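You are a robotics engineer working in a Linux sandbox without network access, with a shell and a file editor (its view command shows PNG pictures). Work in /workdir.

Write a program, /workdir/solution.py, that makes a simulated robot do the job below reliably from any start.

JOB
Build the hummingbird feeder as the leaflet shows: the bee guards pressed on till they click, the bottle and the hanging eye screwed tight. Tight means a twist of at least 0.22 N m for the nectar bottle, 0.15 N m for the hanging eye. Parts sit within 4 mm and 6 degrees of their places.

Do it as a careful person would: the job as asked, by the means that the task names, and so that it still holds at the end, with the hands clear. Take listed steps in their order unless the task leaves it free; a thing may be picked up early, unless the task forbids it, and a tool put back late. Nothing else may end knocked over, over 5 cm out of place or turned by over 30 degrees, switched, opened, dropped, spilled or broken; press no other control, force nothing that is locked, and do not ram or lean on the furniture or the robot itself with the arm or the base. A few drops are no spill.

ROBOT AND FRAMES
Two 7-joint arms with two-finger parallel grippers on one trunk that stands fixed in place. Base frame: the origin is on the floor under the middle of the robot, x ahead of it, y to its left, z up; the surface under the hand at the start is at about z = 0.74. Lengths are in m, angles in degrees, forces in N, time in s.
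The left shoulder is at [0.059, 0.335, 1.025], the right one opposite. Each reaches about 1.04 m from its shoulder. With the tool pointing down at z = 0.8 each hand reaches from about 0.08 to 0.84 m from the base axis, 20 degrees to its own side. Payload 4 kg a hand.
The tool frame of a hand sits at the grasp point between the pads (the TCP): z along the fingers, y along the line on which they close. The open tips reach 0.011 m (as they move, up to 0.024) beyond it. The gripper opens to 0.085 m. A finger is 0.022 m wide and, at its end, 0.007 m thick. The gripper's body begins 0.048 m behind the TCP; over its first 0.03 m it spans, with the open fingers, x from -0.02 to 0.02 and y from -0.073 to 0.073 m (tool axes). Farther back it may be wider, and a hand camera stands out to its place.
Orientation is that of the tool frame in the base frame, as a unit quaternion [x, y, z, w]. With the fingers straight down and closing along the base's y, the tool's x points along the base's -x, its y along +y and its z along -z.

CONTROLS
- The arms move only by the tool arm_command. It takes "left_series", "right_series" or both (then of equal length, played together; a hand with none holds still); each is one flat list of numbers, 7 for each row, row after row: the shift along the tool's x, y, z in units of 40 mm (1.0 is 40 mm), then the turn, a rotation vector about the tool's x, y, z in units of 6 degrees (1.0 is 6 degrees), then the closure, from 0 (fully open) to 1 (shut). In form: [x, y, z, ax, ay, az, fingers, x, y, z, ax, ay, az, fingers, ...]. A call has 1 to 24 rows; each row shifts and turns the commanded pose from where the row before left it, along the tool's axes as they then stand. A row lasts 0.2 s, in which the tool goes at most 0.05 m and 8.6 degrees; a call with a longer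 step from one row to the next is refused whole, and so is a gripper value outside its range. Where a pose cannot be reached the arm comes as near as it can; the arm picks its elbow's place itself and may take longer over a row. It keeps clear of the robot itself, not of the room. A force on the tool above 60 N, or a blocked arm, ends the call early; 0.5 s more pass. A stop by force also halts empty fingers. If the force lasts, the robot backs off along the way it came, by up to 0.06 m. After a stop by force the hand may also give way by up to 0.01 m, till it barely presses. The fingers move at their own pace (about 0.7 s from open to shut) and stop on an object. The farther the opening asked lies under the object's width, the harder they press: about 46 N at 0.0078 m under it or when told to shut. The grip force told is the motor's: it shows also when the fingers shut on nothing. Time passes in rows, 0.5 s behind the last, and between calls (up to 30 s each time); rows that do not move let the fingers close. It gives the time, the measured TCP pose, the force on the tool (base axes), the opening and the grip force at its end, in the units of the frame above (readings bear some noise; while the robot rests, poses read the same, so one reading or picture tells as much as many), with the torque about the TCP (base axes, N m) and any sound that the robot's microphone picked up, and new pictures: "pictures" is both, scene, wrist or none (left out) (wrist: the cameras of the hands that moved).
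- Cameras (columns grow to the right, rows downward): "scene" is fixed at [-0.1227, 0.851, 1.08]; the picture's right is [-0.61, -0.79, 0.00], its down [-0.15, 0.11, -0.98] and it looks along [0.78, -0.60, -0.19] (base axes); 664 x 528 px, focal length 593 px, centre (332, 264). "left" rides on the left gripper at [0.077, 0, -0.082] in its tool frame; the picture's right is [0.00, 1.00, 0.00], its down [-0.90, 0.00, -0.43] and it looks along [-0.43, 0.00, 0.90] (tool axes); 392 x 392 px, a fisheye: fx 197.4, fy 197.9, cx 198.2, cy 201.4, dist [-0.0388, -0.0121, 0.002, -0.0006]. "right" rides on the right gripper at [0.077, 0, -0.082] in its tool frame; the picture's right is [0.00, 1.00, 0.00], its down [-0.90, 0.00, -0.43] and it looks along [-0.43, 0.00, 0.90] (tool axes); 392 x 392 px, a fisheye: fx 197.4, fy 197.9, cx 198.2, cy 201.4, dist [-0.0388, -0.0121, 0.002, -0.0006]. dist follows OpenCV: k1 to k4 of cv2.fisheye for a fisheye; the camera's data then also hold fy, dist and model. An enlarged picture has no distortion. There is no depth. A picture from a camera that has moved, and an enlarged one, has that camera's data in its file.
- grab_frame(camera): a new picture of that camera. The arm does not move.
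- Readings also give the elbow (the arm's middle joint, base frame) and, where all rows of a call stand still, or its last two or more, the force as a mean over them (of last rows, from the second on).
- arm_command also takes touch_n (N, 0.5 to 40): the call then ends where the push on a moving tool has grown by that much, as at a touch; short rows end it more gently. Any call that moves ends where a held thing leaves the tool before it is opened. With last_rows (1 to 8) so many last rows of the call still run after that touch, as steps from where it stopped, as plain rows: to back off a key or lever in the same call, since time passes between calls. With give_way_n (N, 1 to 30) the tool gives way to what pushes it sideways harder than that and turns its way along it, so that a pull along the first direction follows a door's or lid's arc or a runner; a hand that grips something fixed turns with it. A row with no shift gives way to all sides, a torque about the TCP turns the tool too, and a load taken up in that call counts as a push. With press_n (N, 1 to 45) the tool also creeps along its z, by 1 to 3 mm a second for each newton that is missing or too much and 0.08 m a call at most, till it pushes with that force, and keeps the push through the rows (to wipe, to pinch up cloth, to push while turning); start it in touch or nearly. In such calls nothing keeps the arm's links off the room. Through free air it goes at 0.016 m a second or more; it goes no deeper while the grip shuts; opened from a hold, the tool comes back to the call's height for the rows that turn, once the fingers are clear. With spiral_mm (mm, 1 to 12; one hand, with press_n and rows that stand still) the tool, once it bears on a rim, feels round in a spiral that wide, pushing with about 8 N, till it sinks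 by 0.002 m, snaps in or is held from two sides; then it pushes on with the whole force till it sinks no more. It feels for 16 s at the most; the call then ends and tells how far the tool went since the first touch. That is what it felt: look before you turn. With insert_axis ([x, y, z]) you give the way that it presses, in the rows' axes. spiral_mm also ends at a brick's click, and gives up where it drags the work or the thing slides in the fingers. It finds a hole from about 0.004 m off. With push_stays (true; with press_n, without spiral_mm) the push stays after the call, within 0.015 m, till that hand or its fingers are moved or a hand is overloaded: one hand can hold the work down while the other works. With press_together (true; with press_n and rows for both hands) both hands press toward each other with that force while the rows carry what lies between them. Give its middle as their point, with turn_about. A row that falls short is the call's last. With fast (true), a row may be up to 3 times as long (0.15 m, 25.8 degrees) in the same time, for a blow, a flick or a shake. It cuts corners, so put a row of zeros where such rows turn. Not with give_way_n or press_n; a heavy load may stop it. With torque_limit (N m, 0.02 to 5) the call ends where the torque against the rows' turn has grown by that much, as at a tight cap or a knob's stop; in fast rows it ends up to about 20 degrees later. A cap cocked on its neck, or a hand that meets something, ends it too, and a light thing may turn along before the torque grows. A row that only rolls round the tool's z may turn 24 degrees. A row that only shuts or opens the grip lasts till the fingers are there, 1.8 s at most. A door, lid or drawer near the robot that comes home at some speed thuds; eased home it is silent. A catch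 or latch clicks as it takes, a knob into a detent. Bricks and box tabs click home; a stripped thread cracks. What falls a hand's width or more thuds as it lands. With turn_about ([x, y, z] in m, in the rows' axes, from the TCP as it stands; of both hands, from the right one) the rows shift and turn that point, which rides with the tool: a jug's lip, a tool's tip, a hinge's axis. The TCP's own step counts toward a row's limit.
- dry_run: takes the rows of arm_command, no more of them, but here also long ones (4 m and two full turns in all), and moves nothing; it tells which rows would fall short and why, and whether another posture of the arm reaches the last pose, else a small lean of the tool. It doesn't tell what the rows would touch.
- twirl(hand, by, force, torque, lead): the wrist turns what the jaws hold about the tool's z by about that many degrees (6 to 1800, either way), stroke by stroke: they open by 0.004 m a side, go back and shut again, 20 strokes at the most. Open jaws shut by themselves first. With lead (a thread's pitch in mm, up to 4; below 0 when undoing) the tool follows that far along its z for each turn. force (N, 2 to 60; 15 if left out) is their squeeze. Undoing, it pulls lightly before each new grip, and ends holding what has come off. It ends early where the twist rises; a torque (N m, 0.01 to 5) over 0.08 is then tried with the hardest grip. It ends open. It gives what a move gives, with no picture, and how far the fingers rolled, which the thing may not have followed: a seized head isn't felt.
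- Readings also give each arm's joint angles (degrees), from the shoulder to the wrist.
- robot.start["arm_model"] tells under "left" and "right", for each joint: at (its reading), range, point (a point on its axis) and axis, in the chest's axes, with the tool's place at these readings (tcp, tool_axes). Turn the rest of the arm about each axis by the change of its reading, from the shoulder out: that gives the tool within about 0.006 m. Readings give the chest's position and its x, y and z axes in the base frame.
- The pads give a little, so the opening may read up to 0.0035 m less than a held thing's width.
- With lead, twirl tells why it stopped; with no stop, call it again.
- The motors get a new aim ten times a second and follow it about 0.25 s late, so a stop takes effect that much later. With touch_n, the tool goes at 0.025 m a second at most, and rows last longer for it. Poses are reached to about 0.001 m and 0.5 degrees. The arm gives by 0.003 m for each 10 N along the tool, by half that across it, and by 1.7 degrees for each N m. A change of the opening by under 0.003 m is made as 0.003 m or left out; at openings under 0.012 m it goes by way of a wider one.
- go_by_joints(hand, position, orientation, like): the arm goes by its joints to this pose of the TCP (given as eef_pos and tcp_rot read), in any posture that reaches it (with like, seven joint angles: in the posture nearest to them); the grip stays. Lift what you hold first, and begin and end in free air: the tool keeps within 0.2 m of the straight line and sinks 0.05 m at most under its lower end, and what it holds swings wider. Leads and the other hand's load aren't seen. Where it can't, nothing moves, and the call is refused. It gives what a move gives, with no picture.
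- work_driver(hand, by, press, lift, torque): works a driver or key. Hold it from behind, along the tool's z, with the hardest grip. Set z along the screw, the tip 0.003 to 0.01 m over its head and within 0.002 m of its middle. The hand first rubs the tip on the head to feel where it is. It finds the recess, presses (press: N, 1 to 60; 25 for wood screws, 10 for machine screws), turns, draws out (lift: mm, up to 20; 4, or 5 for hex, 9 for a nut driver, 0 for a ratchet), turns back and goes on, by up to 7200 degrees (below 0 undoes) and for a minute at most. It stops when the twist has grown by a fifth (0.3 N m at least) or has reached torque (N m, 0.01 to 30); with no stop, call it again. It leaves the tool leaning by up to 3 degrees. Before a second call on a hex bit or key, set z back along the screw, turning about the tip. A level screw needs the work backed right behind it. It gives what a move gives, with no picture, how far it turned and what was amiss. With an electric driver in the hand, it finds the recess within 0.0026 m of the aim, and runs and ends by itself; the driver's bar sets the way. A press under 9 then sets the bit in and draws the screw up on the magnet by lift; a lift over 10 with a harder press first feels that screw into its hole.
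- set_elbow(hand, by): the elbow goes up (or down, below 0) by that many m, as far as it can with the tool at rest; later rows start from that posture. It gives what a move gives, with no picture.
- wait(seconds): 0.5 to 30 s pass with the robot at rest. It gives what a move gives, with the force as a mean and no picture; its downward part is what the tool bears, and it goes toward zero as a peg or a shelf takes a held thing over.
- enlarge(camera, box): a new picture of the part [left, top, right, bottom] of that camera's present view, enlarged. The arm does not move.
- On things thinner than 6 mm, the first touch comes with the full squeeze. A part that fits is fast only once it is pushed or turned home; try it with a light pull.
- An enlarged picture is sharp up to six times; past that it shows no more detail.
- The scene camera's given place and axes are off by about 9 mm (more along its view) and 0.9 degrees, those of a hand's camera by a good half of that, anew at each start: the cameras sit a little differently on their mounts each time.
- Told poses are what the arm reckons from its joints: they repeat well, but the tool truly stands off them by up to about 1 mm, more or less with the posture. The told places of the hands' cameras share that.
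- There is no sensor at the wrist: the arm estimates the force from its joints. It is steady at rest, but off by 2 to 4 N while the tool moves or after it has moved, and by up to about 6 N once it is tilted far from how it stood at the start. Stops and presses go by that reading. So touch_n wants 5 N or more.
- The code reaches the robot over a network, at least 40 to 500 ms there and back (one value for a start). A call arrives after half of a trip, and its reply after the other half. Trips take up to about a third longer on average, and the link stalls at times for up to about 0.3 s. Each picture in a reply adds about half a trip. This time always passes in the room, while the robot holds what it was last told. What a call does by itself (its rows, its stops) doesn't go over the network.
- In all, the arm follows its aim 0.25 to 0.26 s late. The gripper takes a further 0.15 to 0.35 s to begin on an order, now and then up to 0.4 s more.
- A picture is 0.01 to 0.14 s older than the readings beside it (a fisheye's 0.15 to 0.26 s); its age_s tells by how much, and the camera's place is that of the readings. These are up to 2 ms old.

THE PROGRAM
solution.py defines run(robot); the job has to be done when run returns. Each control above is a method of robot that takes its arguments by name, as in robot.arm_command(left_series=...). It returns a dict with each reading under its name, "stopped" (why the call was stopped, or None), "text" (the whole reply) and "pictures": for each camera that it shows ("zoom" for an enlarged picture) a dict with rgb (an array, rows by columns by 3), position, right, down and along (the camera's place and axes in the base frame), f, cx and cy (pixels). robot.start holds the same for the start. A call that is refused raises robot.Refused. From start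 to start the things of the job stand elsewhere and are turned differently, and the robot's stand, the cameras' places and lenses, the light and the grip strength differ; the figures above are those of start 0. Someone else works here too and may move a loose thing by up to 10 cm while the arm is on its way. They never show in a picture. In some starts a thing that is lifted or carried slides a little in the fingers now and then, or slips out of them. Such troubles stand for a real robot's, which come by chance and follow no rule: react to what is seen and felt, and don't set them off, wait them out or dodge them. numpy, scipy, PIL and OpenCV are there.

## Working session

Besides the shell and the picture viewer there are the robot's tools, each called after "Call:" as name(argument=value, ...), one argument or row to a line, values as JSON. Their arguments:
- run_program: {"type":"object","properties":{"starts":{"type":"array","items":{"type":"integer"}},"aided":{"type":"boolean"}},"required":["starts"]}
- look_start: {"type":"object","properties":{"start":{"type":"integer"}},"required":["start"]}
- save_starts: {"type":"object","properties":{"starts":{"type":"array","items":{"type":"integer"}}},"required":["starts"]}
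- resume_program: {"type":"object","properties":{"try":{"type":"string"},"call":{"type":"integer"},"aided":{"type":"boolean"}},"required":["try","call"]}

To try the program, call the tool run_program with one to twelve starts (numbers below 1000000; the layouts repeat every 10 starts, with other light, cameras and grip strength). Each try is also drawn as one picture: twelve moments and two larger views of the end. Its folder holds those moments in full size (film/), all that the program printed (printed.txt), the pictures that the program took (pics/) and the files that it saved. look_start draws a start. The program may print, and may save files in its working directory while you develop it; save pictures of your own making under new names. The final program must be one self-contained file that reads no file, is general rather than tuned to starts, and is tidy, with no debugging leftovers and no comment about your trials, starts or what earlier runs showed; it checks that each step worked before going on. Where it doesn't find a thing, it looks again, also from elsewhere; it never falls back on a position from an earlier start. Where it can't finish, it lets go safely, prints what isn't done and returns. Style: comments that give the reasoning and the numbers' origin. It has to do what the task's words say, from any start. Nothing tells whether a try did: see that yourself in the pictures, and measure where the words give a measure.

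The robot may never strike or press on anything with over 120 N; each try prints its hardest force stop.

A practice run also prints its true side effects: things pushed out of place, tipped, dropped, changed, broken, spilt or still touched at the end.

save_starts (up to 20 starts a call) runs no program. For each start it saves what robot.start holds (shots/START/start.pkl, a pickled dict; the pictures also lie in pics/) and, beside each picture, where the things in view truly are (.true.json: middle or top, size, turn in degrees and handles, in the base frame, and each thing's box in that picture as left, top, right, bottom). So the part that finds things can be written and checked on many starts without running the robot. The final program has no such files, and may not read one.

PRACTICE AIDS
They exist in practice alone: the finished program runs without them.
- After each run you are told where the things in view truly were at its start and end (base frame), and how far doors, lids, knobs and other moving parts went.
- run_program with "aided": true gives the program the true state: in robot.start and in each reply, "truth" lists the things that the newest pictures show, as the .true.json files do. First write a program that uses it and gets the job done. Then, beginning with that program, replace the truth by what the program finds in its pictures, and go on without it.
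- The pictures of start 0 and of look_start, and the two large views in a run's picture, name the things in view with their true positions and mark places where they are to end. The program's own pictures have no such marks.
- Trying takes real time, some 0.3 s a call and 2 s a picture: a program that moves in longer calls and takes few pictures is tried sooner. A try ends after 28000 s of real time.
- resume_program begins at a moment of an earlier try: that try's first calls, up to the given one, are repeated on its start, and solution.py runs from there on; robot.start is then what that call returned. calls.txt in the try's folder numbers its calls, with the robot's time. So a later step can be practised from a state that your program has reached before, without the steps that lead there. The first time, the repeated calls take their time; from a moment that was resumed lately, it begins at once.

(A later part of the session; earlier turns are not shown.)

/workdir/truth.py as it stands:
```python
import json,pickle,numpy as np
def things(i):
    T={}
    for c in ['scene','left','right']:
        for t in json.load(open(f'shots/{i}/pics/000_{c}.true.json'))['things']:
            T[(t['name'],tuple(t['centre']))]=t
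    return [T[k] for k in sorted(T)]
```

```bash
cd /workdir; cat dev/core0.py dev/explib.py dev/explib2.py dev/exp6.py dev/data.py dev/lg2.py
```

```text
import numpy as np, time, pickle, cv2
from PIL import Image
from scipy.spatial.transform import Rotation as Rot
def rot(axis,deg): return Rot.from_euler(axis,deg,degrees=True).as_matrix()
DOWN=np.diag([1.,-1,-1])
def aim(psi,tilt=0,roll=0): return rot('z',psi)@rot('x',roll)@rot('y',-tilt)@DOWN
SH={'left':np.array([0.059,0.335,1.025]),'right':np.array([0.059,-0.335,1.025])}
def heading(h,p): return np.degrees(np.arctan2(p[1]-SH[h][1],p[0]-SH[h][0]))
def tip(w): return 0.0104+np.sqrt(0.05715**2-(w/2-0.0049)**2)-0.043
class B:
    def __init__(s,robot):
        s.robot=robot;s.r=robot.start;s.n=0;s.log=[];s.truth=robot.start.get('truth');s.t0=time.time();s.cmd={h:s.pose(h) for h in SH};s.out=open('log.txt','w');s.scene=robot.start.get('pictures',{}).get('scene')
        s.g={h:(0 if s.r[h+'_opening']>0.084 else 1-s.r[h+'_opening']/0.0852 if s.r[h+'_finger_force']<5 else 1) for h in SH}
    def pose(s,h): return np.array(s.r[h+'_eef_pos']),Rot.from_quat(s.r[h+'_tcp_rot']).as_matrix()
    def call(s,name,**k):
        r=getattr(s.robot,name)(**k)
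        if 'clock' in r: s.r=r
        if r.get('truth'): s.truth=r['truth']
        return r
    def tell(s,h,tag=''):
        r=s.r
        known=('clock','left_','right_','chest')
        extra=[l for l in r['text'].split('\n') if not l.startswith(known) and 'joints allow' not in l and 'stops so far' not in l]
        p,R=s.pose(h);e=np.round((p-s.cmd[h][0])*1000,1).tolist();a=np.round(np.degrees(Rot.from_matrix(R@s.cmd[h][1].T).as_rotvec()),1).tolist()
        s.say(f"[{r['clock']:.1f}] {tag} {h[0]} p={r[h+'_eef_pos']} e={e} {a} F={r[h+'_wrist_force']} T={r[h+'_torque']} w={r[h+'_opening']} gf={r[h+'_finger_force']} q7={r[h+'_joint angles'][6]}".replace(', ',','),r['stopped'] or '',extra or '')
    def say(s,*a): print(*a,file=s.out,flush=True)
    def play(s,h,rows,**k):
        r=s.call('arm_command',**{h+'_series':[float(x) for x in np.ravel(rows)]},**k)
        p,R=s.cmd[h]
        for row in rows: p=p+R@np.array(row[:3])*0.04;R=R@Rot.from_rotvec(np.radians(6)*np.array(row[3:6])).as_matrix()
        s.cmd[h]=(p,R)
        if r['stopped'] or 'press_n' in k or 'out of reach' in r['text']: s.cmd[h]=s.pose(h)
        return r
    def show(s,*names):
        for t in s.truth:
            if t['name'] in names: s.say('   TRUE',t['name'],t['centre'],t['yaw'],t['tilt'],t['foot_top_z'])
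    def rows(s,h,way,g,step=0.048,turn=8.4):
        p0,R0=s.cmd[h];rows=[]
        for p1,R1 in way:
            p1=np.array(p1,float);rv=Rot.from_matrix(R0.T@R1).as_rotvec()
            n=int(np.ceil(max(np.linalg.norm(p1-p0)/step,np.degrees(np.linalg.norm(rv))/turn,1)))
            for i in range(n):
                Ri=R0@Rot.from_rotvec(rv*i/n).as_matrix()
                rows.append(list(Ri.T@(p1-p0)/n/0.04)+list(np.degrees(rv)/n/6)+[g])
            p0,R0=p1,R1
        return rows
    def move(s,h,*way,w=None,tag='',step=0.048,turn=8.4,**k):
        if w is not None: s.g[h]=float(np.clip(1-w/0.0855,0,1))
        if k.get('fast'): step,turn=step*2,turn*2.5
        rows=s.rows(h,way,s.g[h],step,turn)
        for i in range(0,len(rows),24):
            r=s.play(h,rows[i:i+24],**k)
            if r['stopped']: break
        s.tell(h,tag);return r
    def raw(s,h,rows,tag='',**k):
        r=s.play(h,[list(row)+[s.g[h]] for row in rows],**k);s.tell(h,tag);return r
    def grip(s,h,w,tag='grip'):
        s.g[h]=float(np.clip(1-w/0.0855,0,1));return s.raw(h,[[0]*6],tag)
    def keep(s,name,pic,h=None):
        s.n+=1;fn=f'{s.n:03d}_{name}'
        Image.fromarray(pic['rgb']).save(fn+'.png')
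        pickle.dump(dict(pic={a:b for a,b in pic.items() if a!='rgb'},hand=h,truth=s.truth,read={a:b for a,b in s.r.items() if a not in('pictures','truth','arm_model')}),open(fn+'.pkl','wb'))
    def fish(s,h,name):
        s.keep(name,s.call('grab_frame',camera=h)['pictures'][h],h)
    def tile(s,h,u,v,half,name):
        P=np.array([[u-half,v],[u+half,v],[u,v-half],[u,v+half]])
        r=np.linalg.norm(P,axis=1)+1e-9;t=np.arctan(r);td=t*(1-0.0388*t**2-0.0121*t**4+0.002*t**6-0.0006*t**8)
        Q=P*(td/r)[:,None]*[197.4,197.9]+[198.2,201.4]
        box=[Q[0,0],Q[2,1],Q[1,0],Q[3,1]]
        p=s.call('enlarge',camera=h,box=[int(round(np.clip(x,0,392))) for x in box])['pictures']['zoom'];s.keep(name,p,h);return p
    def zoom(s,h,X,rad,name):
        if h=='scene':
            c=s.scene;d=np.array(X)-c['position'];z=d@c['along'];u=c['cx']+c['f']*(d@c['right'])/z;v=c['cy']+c['f']*(d@c['down'])/z;k=c['f']*rad/z
            try:
                p=s.call('enlarge',camera='scene',box=[int(u-k*1.25),int(v-k),int(u+k*1.25),int(v+k)])['pictures']['zoom'];s.keep(name,p,h)
            except s.robot.Refused as e: print(e)
            return
        p,R=s.pose(h);C=p+R@[0.077,0,-0.082];A=R@np.array([[0,1,0],[-0.9026,0,-0.4305],[-0.4305,0,0.9026]]).T
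        d=A.T@(np.array(X)-C);return s.tile(h,d[0]/d[2],d[1]/d[2],rad*np.linalg.norm(d)/d[2]**2,name)
    def find(s,name,near=None):
        T=[t for t in s.truth if t['name']==name]
        if near is not None: T.sort(key=lambda t:np.linalg.norm(np.array(t['centre'][:2])-near[:2]))
        return T[0]
    def home(s,h,p,R,like):
        r=s.call('go_by_joints',hand=h,position=[float(x) for x in p],orientation=[float(x) for x in Rot.from_matrix(R).as_quat()],like=like);s.cmd[h]=(np.array(p,float),R);s.tell(h,'joints')

UP=np.array([0,0,1.])
def unit(a): return np.array([np.cos(np.radians(a)),np.sin(np.radians(a)),0])
def near(a,ref,per): return ref+(a-ref+per/2)%per-per/2
def tcp(xy,ztip,R,w):
    # the tool point for which the pads' lowest corner is at ztip and the pad centre line passes xy 5 mm above it
    low=abs(R[2,0])*0.011
    T=np.array([xy[0],xy[1],0.74+ztip+low])
    return T-R[:,2]*tip(w)
def over(b,h,p,R,z=0.86,**k):
    p0,R0=b.cmd[h];way=[]
    if p0[2]<z-0.01: way.append(([p0[0],p0[1],z],R0))
    way.append(([p[0],p[1],max(z,p[2])],R))
    if p[2]<z: way.append((p,R))
    return b.move(h,*way,**k)
def pick(b,h,p,R,w0,w1,name,X,rad,hov=0.05):
    over(b,h,p+UP*hov,R,w=w0,tag='hover '+name);b.zoom(h,X,rad,name+'_hover')
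    b.move(h,(p,R),step=0.02,tag='down');b.grip(h,w1);b.zoom(h,X,rad,name+'_grip');b.show(name)
    b.move(h,(p+UP*0.03,R),step=0.02,tag='lift')

def wrist(h,p,R):
    S=SH[h];v=p-0.3095*R[:,2]-S;d=np.linalg.norm(v);u=v/d
    n=np.cross(UP,u);n/=np.linalg.norm(n)
    B_=np.arccos(np.clip((0.3144**2+d*d-0.4208**2)/(2*0.3144*d),-1,1))
    f=u*np.cos(B_)+np.cross(n,u)*np.sin(B_);z=R[:,2]
    a=np.cross(f,z);j6=np.degrees(np.arctan2(np.linalg.norm(a),f@z));a/=np.linalg.norm(a)
    j5=np.degrees(np.arctan2(np.cross(n,a)@f,n@a))
    y=-R[:,1];j7=np.degrees(np.arctan2(np.cross(a,y)@z,a@y))
    return d,j5,j6,j7
def split(h,p,R):
    z=R[:,2];ax=np.cross(-UP,z);s=np.linalg.norm(ax);v=ax*np.arctan2(s,-z[2])/max(s,1e-9)
    M=Rot.from_rotvec(-v).as_matrix()@R;psi=np.degrees(np.arctan2(M[1,0],M[0,0]))
    return v,near(psi,heading(h,p-0.3095*z)-wrist(h,p,R)[3],360)
def sweep(b,h,*way,**k):
    p0,R0=b.cmd[h];out=[]
    for p1,R1 in way:
        p1=np.array(p1,float);v0,s0=split(h,p0,R0);v1,s1=split(h,p1,R1)
        n=int(np.ceil(max(np.linalg.norm(p1-p0)/0.047,np.hypot(s1-s0,np.degrees(np.linalg.norm(v1-v0)))/8,1)))
        for t in np.arange(1,n+1)/n: out.append((p0+(p1-p0)*t,Rot.from_rotvec(v0+(v1-v0)*t).as_matrix()@aim(s0+(s1-s0)*t)))
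        p0,R0=p1,R1
    r=b.move(h,*out,**k);b.say('    model',np.round(wrist(h,p0,R0),2),'true',r[h+'_joint angles']);return r
def over(b,h,p,R,z=0.86,**k):
    p0,R0=b.cmd[h];way=[]
    if p0[2]<z-0.01: way.append(([p0[0],p0[1],z],R0))
    way.append(([p[0],p[1],max(z,p[2])],R))
    if p[2]<z: way.append((p,R))
    return sweep(b,h,*way,**k)
def best_stand(h,spot,rel,t):
    out=[]
    for psi in range(0,360,10):
        R=aim(psi,t);p=np.array([spot[0],spot[1],0.74])+R@rel;d,j5,j6,j7=wrist(h,p,R)
        out.append((min((0.72-d)*500,110-abs(j5),j6-15,112-j6,160-abs(j7)),psi))
    return max(out)
def posts(B_,r=0.046): return [np.array(B_['centre'])*[1,1,0]+r*unit(B_['yaw']-18+72*k)+UP*0.794 for k in range(5)]
def do_ring(b,h='left'):
    Bs=b.find('feeder base');Rg=b.find('perch ring');c=np.array(Rg['centre']);cb=np.array(Bs['centre'])
    az=near(Rg['yaw']+18,230,72);R=aim(az-270);p=tcp(c+0.098*unit(az),0.003,R,0.008)
    pick(b,h,p,R,0.022,0,'perch ring',c,0.12)
    b.zoom(h,c+UP*0.03,0.12,'ring_held');b.show('perch ring');b.zoom('scene',c,0.14,'ring_scene')
    az2=near(Bs['yaw']+18,az,72);R=aim(az2-270);p=tcp(cb+0.098*unit(az2),0.008,R,0.008)
    over(b,h,p+UP*0.06,R,z=0.87,tag='over base');b.zoom(h,cb,0.12,'ring_over');b.show('perch ring')
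    b.move(h,(p-UP*0.002,R),touch_n=6,tag='lower');b.zoom('scene',cb,0.14,'ring_scene');b.show('perch ring','feeder base')
    b.grip(h,0.02);b.move(h,(p+UP*0.08,R),tag='up');b.zoom(h,cb,0.12,'ring_on');b.show('perch ring','feeder base')
def do_gasket(b,h='left',w=0.037):
    Bs=b.find('feeder base');G=b.find('gasket');c=np.array(G['centre']);cb=np.array(Bs['centre'])
    R=aim(0);p=tcp(c,0.001,R,0.04)
    pick(b,h,p,R,0.055,w,'gasket',c,0.035)
    p=tcp(cb,0.032,R,0.04);over(b,h,p+UP*0.03,R,tag='over');b.zoom(h,cb+UP*0.03,0.04,'gasket_over');b.show('gasket')
    b.move(h,(p,R),touch_n=5,tag='lower');b.zoom(h,cb,0.04,'gasket_low');b.show('gasket')
    b.grip(h,0.047);b.move(h,(p+UP*0.06,R),tag='up');b.zoom(h,cb,0.08,'gasket_on');b.show('gasket','feeder base')
def do_flower(b,F,k,h='left',off=(0,0,0)):
    Bs=b.find('feeder base');c=np.array(F['centre']);P=posts(Bs)[k]
    R=aim(near(F['yaw'],0,36));p=tcp(c,0.005,R,0.03)
    pick(b,h,p,R,0.045,0.028,'feeder flower',c+UP*0.007,0.028)
    b.zoom(h,c+UP*0.037,0.028,'flower_held');c2=np.array(b.find('feeder flower',c)['centre']);d=(c2-c)*[1,1,0]
    p=tcp(P-d+off,0.035,R,0.03);over(b,h,p+UP*0.032,R,tag='over');b.zoom(h,P+UP*0.008,0.035,'flower_over');b.say('post',P,b.find('feeder flower',P))
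    b.move(h,(p,R),touch_n=5,tag='lower');b.zoom(h,P,0.035,'flower_low');b.say(b.find('feeder flower',P))
    b.grip(h,0.038);b.move(h,(p+UP*0.05,R),tag='up');b.zoom(h,P,0.035,'flower_on');b.say(b.find('feeder flower',P));b.show('feeder base')
def do_guard(b,G,k,h='left',off=(0,0,0)):
    Bs=b.find('feeder base');c=np.array(G['centre']);P=posts(Bs)[k]
    R=aim(0);p=tcp(c,0.003,R,0.016)
    pick(b,h,p,R,0.03,0,'bee guard',c,0.02)
    p=tcp(P+off,0.047,R,0.016);over(b,h,p+UP*0.02,R,tag='over');b.zoom(h,P+UP*0.005,0.025,'guard_over');b.say('post',P,b.find('bee guard',P))
    b.move(h,(p,R),touch_n=5,step=0.003,tag='lower');b.zoom(h,P,0.025,'guard_low');b.say(b.find('bee guard',P))
    for i in range(9):
        r=b.raw(h,[[0,0,0.05,0,0,0]],'push')
        if r[h+'_wrist_force'][2]>48 or r['stopped'] or 'snap' in r['text']: break
    b.zoom(h,P,0.025,'guard_pushed');b.say(b.find('bee guard',P))
    b.move(h,(b.pose(h)[0],R),tag='relax')
    b.grip(h,0.025);b.move(h,(p+UP*0.05,R),tag='up');b.zoom(h,P,0.035,'guard_on');b.say(b.find('bee guard',P));b.show('feeder base')
def stand_bottle(b,h,spot,t=45):
    T=b.find('nectar bottle');c=np.array(T['centre']);a=unit(T['yaw']+180);psi=near(T['yaw'],heading(h,c),360)
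    R=aim(psi,t);p=c+a*0.005-R[:,2]*0.005
    pick(b,h,p,R,0.08,0.052,'nectar bottle',c,0.09,hov=0.08)
    b.zoom(h,c+UP*0.03,0.09,'bottle_held');b.show('nectar bottle')
    R2=aim(psi,t-90);M=R2@R.T;foot=c-a*0.0725
    m,psi2=best_stand(h,spot,R.T@(p-foot)*0,t-90);b.say('stand',m,psi2);R3=aim(psi2,t-90);M=R3@R.T
    q=np.array([spot[0],spot[1],0.74])+M@(p-foot)
    sweep(b,h,(p+UP*0.12,R),(q+UP*0.07,R3),(q+UP*0.02,R3),tag='upright');b.zoom(h,q-UP*0.01,0.09,'bottle_upright');b.show('nectar bottle');b.zoom('scene',q,0.2,'scene')
    b.move(h,(q-UP*0.005,R3),touch_n=5,tag='lower');b.grip(h,0.08);p,R=b.cmd[h];b.move(h,(p-R[:,2]*0.07,R),tag='back');b.zoom(h,q,0.09,'bottle_stands');b.show('nectar bottle')
def meanT(b,h,n=3):
    T=[];F=[]
    for i in range(n):
        r=b.call('wait',seconds=0.5);T.append(r[h+'_torque']);F.append(r[h+'_mean force'])
    b.say('   T',[t[2] for t in T],np.round(np.mean(F,0),1))
def bottle_on(b,h,psi=0):
    b.fish(h,'all');T=b.find('nectar bottle');c=np.array(T['centre']);cb=np.array(b.find('feeder base')['centre'])
    R=aim(psi);p=np.array([c[0],c[1],0.74+0.103])
    over(b,h,p+UP*0.07,R,z=0.92,w=0.078,tag='hover');b.zoom(h,c+UP*0.03,0.06,'bottle_top')
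    b.move(h,(p,R),step=0.02,tag='down');b.grip(h,0.0);b.zoom(h,c,0.07,'bottle_grip');b.show('nectar bottle')
    d=(np.array(b.find('nectar bottle')['centre'])-c)*[1,1,0]
    q=np.array([cb[0],cb[1],0.74+0.103+0.05])-d
    over(b,h,q+UP*0.008,R,z=0.92,tag='over');b.zoom(h,cb+UP*0.05,0.06,'bottle_over');b.show('nectar bottle','feeder base')
    b.move(h,(q-UP*0.02,R),touch_n=5,step=0.003,tag='lower');b.zoom('scene',cb+UP*0.05,0.08,'scene');b.show('nectar bottle','feeder base')
def stand_eye(b,h,spot,t=57):
    b.fish(h,'all');E=b.find('hanging eye');c=np.array(E['centre']);a=unit(E['yaw']-90);psi=near(E['yaw']+90,heading(h,c),360)
    ax=a*np.cos(np.radians(15))-UP*np.sin(np.radians(15));rc=c+ax*0.006;foot=c-ax*0.0225
    over(b,h,[c[0],c[1],0.82],aim(psi,10),z=0.9,w=0.05,tag='look');b.zoom(h,c,0.035,'eye_look')
    R=aim(psi,t);corner=rc*[1,1,0]+UP*0.7408-a*0.0027;p=corner+R[:,0]*0.011-R[:,2]*tip(0.033)
    sweep(b,h,(p+UP*0.03,R),tag='hover');b.zoom(h,c,0.035,'eye_hover')
    b.move(h,(p,R),step=0.01,tag='down');b.grip(h,0.038);b.grip(h,0.026);b.zoom(h,c,0.035,'eye_grip');b.show('hanging eye');b.zoom('scene',p,0.12,'scene')
    m,psi2=best_stand(h,spot,np.zeros(3),t-105);b.say('stand',m,psi2);R3=aim(psi2,t-105);M=R3@R.T;b.eyepsi=psi2+90
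    q=np.array([spot[0],spot[1],0.74])+M@(p-foot)
    sweep(b,h,(p+UP*0.1,R),(q+UP*0.09,R3),(q+UP*0.01,R3),tag='upright');b.zoom(h,[spot[0],spot[1],0.77],0.035,'eye_upright');b.show('hanging eye');b.zoom('scene',q,0.12,'scene')
    b.move(h,(q-UP*0.005,R3),touch_n=5,step=0.003,tag='lower');b.show('hanging eye');b.grip(h,0.05);p,R=b.cmd[h];b.move(h,(p-R[:,2]*0.05,R),(p-R[:,2]*0.05+UP*0.05,R),tag='back');b.zoom(h,[spot[0],spot[1],0.76],0.035,'eye_stands');b.show('hanging eye')
def tau(b):
    r=b.r;d=np.array(r['right_eef_pos'])-b.axis
    return -(r['right_torque'][2]+np.cross(d,r['right_wrist_force'])[2])-b.t0_
def hold(b,k,t=70):
    h='right';Bs=b.find('feeder base');P=posts(Bs)[k];b.axis=np.array(Bs['centre']);az=Bs['yaw']-18+72*k+180
    R=aim(az,t);corner=P*[1,1,0]+UP*(0.74+0.0465)+unit(az)*0.005;p=corner+R[:,0]*0.011-R[:,2]*tip(0.016)
    pre=p-R[:,2]*0.06+UP*0.06;d,j5,j6,j7=wrist(h,pre,R);b.say('hold model',d,j5,j6,j7)
    if abs(j5)>90: j5,j6,j7=near(j5+180,0,360),-j6,near(j7+180,0,360)
    b.home(h,pre,R,[float(-heading(h,pre-0.3095*R[:,2])),45,0,85,float(j5),float(j6),float(j7)]);b.say(b.r['right_joint angles'])
    b.move(h,(p-R[:,2]*0.04,R),w=0.028,tag='pre');b.zoom(h,P,0.06,'hold_pre');b.move(h,(p,R),step=0.015,tag='in');b.grip(h,0);b.zoom(h,P,0.06,'hold');b.zoom('scene',P,0.15,'scene');b.show('feeder base')
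    b.say(b.r['right_joint angles']);b.t0_=0;b.t0_=tau(b)
def turn(b,h,deg,lead,tag,**k):
    n=int(np.ceil(abs(deg)/23));da=deg/n
    r=b.play(h,[[0,0,lead*da/360/0.04,0,0,da/6,b.g[h]]]*n,**k);b.tot+=deg
    ex=[l for l in r['text'].split('\n') if 'heard' in l or 'reach' in l or 'other arm' in l]
    e=np.degrees(Rot.from_matrix(b.pose(h)[1]@b.cmd[h][1].T).as_rotvec())[2]
    b.say(f"{r['clock']:.1f} {tag} tot {b.tot:.0f} tau {tau(b):.3f} RF {r['right_wrist_force']} RT {r['right_torque'][2]} LT {r['left_torque'][2]} LF {r['left_wrist_force']} lag {e:.2f} z {r['left_eef_pos'][2]} q7 {r['left_joint angles'][6]}",r['stopped'] or '',ex or '')
    return r
def regrip(b,h,deg,w,press,wg=0):
    n=int(np.ceil(deg/23));p,R=b.cmd[h];dz=(p[2]-b.pose(h)[0][2])/0.04;go=1-w/0.0855;gc=1-wg/0.0855
    b.play(h,[[0,0,dz,0,0,0,gc]]+[[0,0,0,0,0,0,go]]+[[0,0,0,0,0,-deg/n/6,go]]*n+[[0,0,0,0,0,0,go],[0,0,0,0,0,0,gc],[0,0,press/0.04,0,0,0,gc]]);b.g[h]=gc
    b.tell(h,'regrip');b.say('   tau',tau(b))
def screw2(b,h,name,stroke,lead,w,free,step,fine,top):
    b.tot=0;b.raw(h,[[0,0,0.003/0.04,0,0,0]],'press');b.say('   tau',tau(b))
    for i in range(free):
        turn(b,h,stroke,lead,'stroke');b.zoom('scene',b.find(name)['centre'],0.12,'scene');b.show(name,'feeder base');regrip(b,h,stroke,w,0.003)
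    used=0;t0=tau(b)
    for i in range(90):
        s=fine if tau(b)-t0>0.06 else step
        r=turn(b,h,s,lead,'ramp');used+=s
        if 'heard' in r['text'] or tau(b)>top or r['stopped']: break
        if used>=stroke+20:
            b.fish(h,'ramp');b.show(name,'feeder base');regrip(b,h,stroke,w,0.003);used-=stroke
    b.zoom('scene',b.find(name)['centre'],0.12,'scene');b.show(name,'feeder base','nectar bottle')
    if 'heard' in r['text']:
        for i in range(3): turn(b,h,fine*2,lead,'after')
    turn(b,h,-2,0,'unload')
def run(robot):
    b=B(robot);h='left';var={593.4:0,697.3:1,697.6:2}.get(b.scene['f'],3);b.say('var',var,b.scene['f'])
    b.home(h,[0.5,0.3,0.98],aim(0,0),[0,20,0,95,0,65,0])
    sweep(b,'right',([0.35,-0.5,1.0],aim(-20,0)))
    do_gasket(b)
    sweep(b,h,([0.52,0.27,0.95],aim(0,0)))
    b.fish(h,'all');stand_bottle(b,h,[0.57,0.36])
    sweep(b,h,([0.5,0.15,0.97],aim(0,0)));b.fish(h,'all')
    do_flower(b,b.find('feeder flower',[0.585,0.01]),2);b.fish(h,'all');do_guard(b,b.find('bee guard',[0.51,0.224]),2)
    if var>=2:
        sweep(b,h,([0.55,0.05,0.99],aim(0,0)));stand_eye(b,h,[0.53,0.45])
    sweep(b,h,([0.52,0.27,0.97],aim(0,0)))
    bottle_on(b,h,psi=[120,125,115,120][var]) if var%2==0 else bottle_on2(b,h)
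    hold(b,2)
    screw2(b,h,'nectar bottle',240,0.003,0.068,2,15,2 if var%2 else 3,3.0 if var<2 else 0.5)
    let_go(b,h,0.075)
    if var<2: return
    sweep(b,h,(b.cmd[h][0]+UP*0.02,aim(0,0)));b.grip('right',0.028);p,R=b.cmd['right'];b.move('right',(p-R[:,2]*0.05,R),(p-R[:,2]*0.05+[-0.15,-0.3,0.1],R))
    sweep(b,h,([0.66,0.1,0.97],aim(0,0)))
    do_moat(b,h)
    sweep(b,h,([0.53,0.4,1.0],aim(0,0)))
    eye_on(b,h,0.018 if var%2==0 else 0.003)
    hold(b,2)
    screw2(b,h,'hanging eye',180,0.001,0.042,6,20,2,2.5)
    let_go(b,h,0.042)
def bottle_on2(b,h):
    b.fish(h,'all');T=b.find('nectar bottle');c=np.array(T['centre']);cb=np.array(b.find('feeder base')['centre'])
    R=aim(10);p=np.array([c[0],c[1],0.74+0.109])
    over(b,h,p+UP*0.07,R,z=0.92,w=0.078,tag='hover')
    b.move(h,(p,R),step=0.02,tag='down');b.grip(h,0.0);b.zoom(h,c,0.07,'bottle_grip');b.show('nectar bottle')
    q=np.array([cb[0],cb[1],0.74+0.109+0.05]);R=aim(120)
    over(b,h,q+UP*0.008,R,z=0.92,tag='over');b.zoom(h,cb+UP*0.05,0.06,'bottle_over');b.show('nectar bottle','feeder base')
    b.move(h,(q-UP*0.02,R),touch_n=5,step=0.003,tag='lower');b.zoom('scene',cb+UP*0.05,0.08,'scene');b.show('nectar bottle','feeder base')
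import glob,pickle,numpy as np
from PIL import Image
from scipy.spatial.transform import Rotation as Rot
def load(f):
    d=pickle.load(open(f[:-4]+'.pkl','rb'));d['pic']['rgb']=np.array(Image.open(f).convert('RGB'));d['file']=f
    h=d['hand']
    if h in('left','right'):
        r=d['read'];d['p']=np.array(r[h+'_eef_pos']);d['R']=Rot.from_quat(r[h+'_tcp_rot']).as_matrix();d['w']=r[h+'_opening']
    return d
def files(run,pat='*'): return sorted(glob.glob(f'runs/{run}/0*{pat}*.png'))
import sys,re
f=sys.argv[1];a=float(sys.argv[2]);b=float(sys.argv[3]);t=0;line='';ramp=[]
for l in open(f):
    m=re.match(r'\[([\d.]+)\] (.*?) ([lr]) p=(\[.*?\]) e=(\[.*?\]) (\[.*?\]) F=(\[.*?\]) T=(\[.*?\]) w=(\S+) gf=(\S+) q7=(\S+)(.*)',l)
    if m: t=float(m[1])
    if not a<=t<=b or 'model' in l: continue
    if m:
        F=m[7].split(',')[2][:-1];T=m[8].split(',')[2][:-1];x=m[12].strip()
        x='TQ' if 'torque grew' in x else 'touch' if 'changed by as' in x else x[:150]
        if m[2]=='ramp': print(f' {T}'+(' '+x if x else ''),end='');continue
        if m[2] in('screw','lower','press') or x: print(f"\n{m[1]} {m[2]} z {m[4].split(',')[2][:-1]} ez {m[5].split(',')[2][:-1]} F {F} T {T} q7 {m[11]} {x}",end='')
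    else:
        m=re.match(r'   TRUE (\w+) ?(\w+)? \[(.*?)\] (\S+) (\S+) \[(\S+),',l)
        if m:
            s=f' | {m[2] or m[1]} {m[4]}/{m[5]} {m[6]}'
            if s!=line: print(s,end='')
            line=s
```

```bash
cd /workdir; ls runs/010_start0 | head -80 | tr '\n' ' '; ls runs/010_start0/film; head -c 1500 runs/010_start0/log.txt; python - <<'E'
from truth import things
for t in things(0): print({k:v for k,v in t.items() if k!='box'})
E
```

```text
001_all.pkl 001_all.png 002_gasket_hover.pkl 002_gasket_hover.png 003_gasket_held.pkl 003_gasket_held.png 004_gasket_over.pkl 004_gasket_over.png 005_gasket_on.pkl 005_gasket_on.png 006_all.pkl 006_all.png 007_nectar bottle_hover.pkl 007_nectar bottle_hover.png 008_nectar bottle_grip.pkl 008_nectar bottle_grip.png 009_bottle_held.pkl 009_bottle_held.png 010_bottle_upright.pkl 010_bottle_upright.png 011_scene.pkl 011_scene.png 012_bottle_stands.pkl 012_bottle_stands.png 013_all.pkl 013_all.png 014_feeder flower_hover.pkl 014_feeder flower_hover.png 015_feeder flower_grip.pkl 015_feeder flower_grip.png 016_flower_held.pkl 016_flower_held.png 017_flower_over.pkl 017_flower_over.png 018_flower_low.pkl 018_flower_low.png 019_flower_on.pkl 019_flower_on.png 020_all.pkl 020_all.png 021_bee guard_hover.pkl 021_bee guard_hover.png 022_bee guard_grip.pkl 022_bee guard_grip.png 023_guard_over.pkl 023_guard_over.png 024_guard_low.pkl 024_guard_low.png 025_guard_pushed.pkl 025_guard_pushed.png 026_guard_on.pkl 026_guard_on.png 027_all.pkl 027_all.png 028_bottle_top.pkl 028_bottle_top.png 029_bottle_grip.pkl 029_bottle_grip.png 030_bottle_over.pkl 030_bottle_over.png 031_scene.pkl 031_scene.png 032_hold_pre.pkl 032_hold_pre.png 033_hold.pkl 033_hold.png 034_scene.pkl 034_scene.png 035_scene.pkl 035_scene.png 036_scene.pkl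 036_scene.png 037_ramp.pkl 037_ramp.png 038_scene.pkl 038_scene.png calls.txt film film.png log.txt 00_0s.png
01_19s.png
02_30s.png
03_51s.png
04_68s.png
05_81s.png
06_99s.png
07_110s.png
08_139s.png
09_168s.png
10_186s.png
11_214s.png
var 0 593.4
[8.3] joints l p=[0.5002,0.3,0.9805] e=[0.2,0.0,0.5] [0.0,0.1,-0.2] F=[-1.1,-0.7,0.5] T=[0.1,-0.33,-0.14] w=0.0852 gf=0.0 q7=-3.8  
[14.7]  r p=[0.3501,-0.5002,0.9986] e=[0.1,-0.2,-1.4] [-0.1,0.1,0.1] F=[-0.1,1.0,-2.0] T=[-0.09,0.13,0.07] w=0.0852 gf=0.1 q7=10.0  
    model [ 0.44  0.   64.91 -9.55] true [-33.7, 7.3, -3.6, 108.0, 0.6, 64.8, 10.0]
[16.7] hover l p=[0.5338,0.2601,0.7956] e=[-0.2,0.0,-0.4] [-0.1,0.1,0.1] F=[-0.4,-1.8,0.8] T=[0.27,-0.19,-0.04] w=0.0201 gf=0.1 q7=-8.9  
    model [ 0.49  0.   40.86 -8.96] true [7.5, 40.7, -1.0, 98.7, 0.8, 40.6, -8.9]
[18.2] down l p=[0.5344,0.2602,0.7661] e=[0.4,0.1,0.1] [-0.2,0.0,0.1] F=[-0.8,0.1,1.1] T=[-0.13,-0.31,-0.04] w=0.0201 gf=0.1 q7=-8.9  
[19.4] grip l p=[0.5337,0.2601,0.7659] e=[-0.3,0.0,-0.1] [-0.2,-0.1,0.1] F=[-0.8,-0.5,0.5] T=[0.08,-0.28,0.03] w=0.0108 gf=11.1 q7=-8.9  
[20.3] lift l p=[0.5336,0.2602,0.7966] e=[-0.4,0.1,0.6] [-0.2,-0.1,0.1] F=[-1.6,-1.0,-0.4] T=[0.18,-0.35,-0.08] w=0.0108 gf=11.7 q7=-8.9  
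[23.1] over l p=[0.7198,0.2421,0.8254] e=[-0.2,0.0,0.4] [-0.2,0.0,0.1] F=[-1.2,0.7,-0.4] T=[-0.14,-0.26,0.07] w=0.0108 gf=11.4 q7=-7.4  
    model [ 0.68 -0.   72.42 -8.  ] true [7.4, 60.6, 0.0, 47.4, -0.2, 72.0, -7.4]
[25.1] lower l p=[0.72,0.242,0.8143] e=[0.0,-0.1,1.3] [-0.1,-0.1,0.1] F=[-0.4,1.1,2.0] T=[-0.07,-0.21,0.12] w=0.0108 gf=11.4 q7=-7.5  
[26.6] grip l p=[0.7199,0.2416,0.8142] e=[-0.1,-0.5,1.2] [-0.1,-0.1,0.1] F=[-0.9,0.1,3.2] T=[-0.04,-0.2,0.04] w=0.0183 gf=0.1 q7=-7.5  
[27.5] up l p=[0.{'name': 'ant moat', 'centre': [0.706, 0.077, 0.75], 'size': [0.054, 0.053, 0.02], 'yaw': -106.0, 'tilt': 0, 'foot_top_z': [0.74, 0.76]}
{'name': 'bee guard', 'centre': [0.497, 0.055, 0.747], 'size': [0.016, 0.016, 0.015], 'yaw': -147.0, 'tilt': 0, 'foot_top_z': [0.74, 0.755]}
{'name': 'bee guard', 'centre': [0.51, 0.224, 0.747], 'size': [0.016, 0.016, 0.015], 'yaw': 60.0, 'tilt': 0, 'foot_top_z': [0.74, 0.755]}
{'name': 'bee guard', 'centre': [0.521, -0.144, 0.747], 'size': [0.016, 0.016, 0.015], 'yaw': -50.0, 'tilt': 0, 'foot_top_z': [0.74, 0.755]}
{'name': 'bee guard', 'centre': [0.763, -0.11, 0.747], 'size': [0.016, 0.016, 0.015], 'yaw': 180.0, 'tilt': 0, 'foot_top_z': [0.74, 0.755]}
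{'name': 'bee guard', 'centre': [0.817, -0.051, 0.747], 'size': [0.016, 0.016, 0.015], 'yaw': 140.0, 'tilt': 0, 'foot_top_z': [0.74, 0.755]}
{'name': 'feeder base', 'centre': [0.72, 0.257, 0.767], 'size': [0.148, 0.148, 0.054], 'yaw': 91.0, 'tilt': 0, 'foot_top_z': [0.74, 0.794]}
{'name': 'feeder flower', 'centre': [0.551, -0.096, 0.747], 'size': [0.032, 0.03, 0.014], 'yaw': 89.0, 'tilt': 0, 'foot_top_z': [0.74, 0.754]}
{'name': 'feeder flower', 'centre': [0.585, 0.01, 0.747], 'size': [0.032, 0.03, 0.014], 'yaw': 26.0, 'tilt': 0, 'foot_top_z': [0.74, 0.754]}
{'name': 'feeder flower', 'centre': [0.66, -0.252, 0.747], 'size': [0.032, 0.03, 0.014], 'yaw': 138.0, 'tilt': 0, 'foot_top_z': [0.74, 0.754]}
{'name': 'feeder flower', 'centre': [0.691, -0.178, 0.747], 'size': [0.032, 0.03, 0.014], 'yaw': -15.0, 'tilt': 0, 'foot_top_z': [0.74, 0.754]}
{'name': 'feeder flower', 'centre': [0.715, -0.046, 0.747], 'size': [0.032, 0.03, 0.014], 'yaw': 58.0, 'tilt': 0, 'foot_top_z': [0.74, 0.754]}
{'name': 'gasket', 'centre': [0.534, 0.274, 0.743], 'size': [0.04, 0.04, 0.006], 'yaw': 100.0, 'tilt': 0, 'foot_top_z': [0.74, 0.746]}
{'name': 'hanging eye', 'centre': [0.636, -0.054, 0.748], 'size': [0.033, 0.022, 0.045], 'yaw': -54.0, 'tilt': 105, 'foot_top_z': [0.73, 0.765]}
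{'name': 'nectar bottle', 'centre': [0.58, 0.196, 0.769], 'size': [0.058, 0.058, 0.145], 'yaw': -86.0, 'tilt': 90, 'foot_top_z': [0.74, 0.798]}
{'name': 'perch ring', 'centre': [0.74, 0.492, 0.747], 'size': [0.203, 0.203, 0.014], 'yaw': -136.0, 'tilt': 0, 'foot_top_z': [0.74, 0.754]}
```

```bash
cd /workdir; python mont.py /tmp/m1.png 4 392 runs/010_start0/003_gasket_held.png runs/010_start0/009_bottle_held.png runs/010_start0/010_bottle_upright.png runs/010_start0/028_bottle_top.png runs/010_start0/030_bottle_over.png runs/010_start0/032_hold_pre.png runs/010_start20/*eye_over.png runs/010_start20/*eye_upright.png runs/011_start40/*ring_over.png $(ls runs/011_start40/*flower_before.png | sed -n 2p) $(ls runs/011_start40/*guard_before.png | sed -n 2p) runs/011_start40/*top\ feeder.png 2>&1 | tail -3; cat mont.py
```

```text
    fp = builtins.open(filename, "rb")
FileNotFoundError: [Errno 2] No such file or directory: 'runs/011_start40/*ring_over.png'
import sys
from PIL import Image, ImageDraw
def mont(files,out,cols=3,size=None,label=True):
    ims=[Image.open(f).convert('RGB') for f in files]
    if size: ims=[i.resize((int(size),int(size*i.height/i.width)),Image.LANCZOS) for i in ims]
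    w=max(i.width for i in ims);h=max(i.height for i in ims)
    rows=(len(ims)+cols-1)//cols
    W=Image.new('RGB',(w*min(cols,len(ims)),h*rows))
    d=ImageDraw.Draw(W)
    for k,i in enumerate(ims):
        W.paste(i,(w*(k%cols),h*(k//cols)))
        if label: d.text((w*(k%cols)+3,h*(k//cols)+3),files[k].split('/')[-1],fill=(0,255,255))
    W.save(out)
if __name__=='__main__':
    mont(sys.argv[4:],sys.argv[1],int(sys.argv[2]),int(sys.argv[3]) or None)ls: cannot access 'runs/011_start40/*flower_before.png': No such file or directory
ls: cannot access 'runs/011_start40/*guard_before.png': No such file or directory
```

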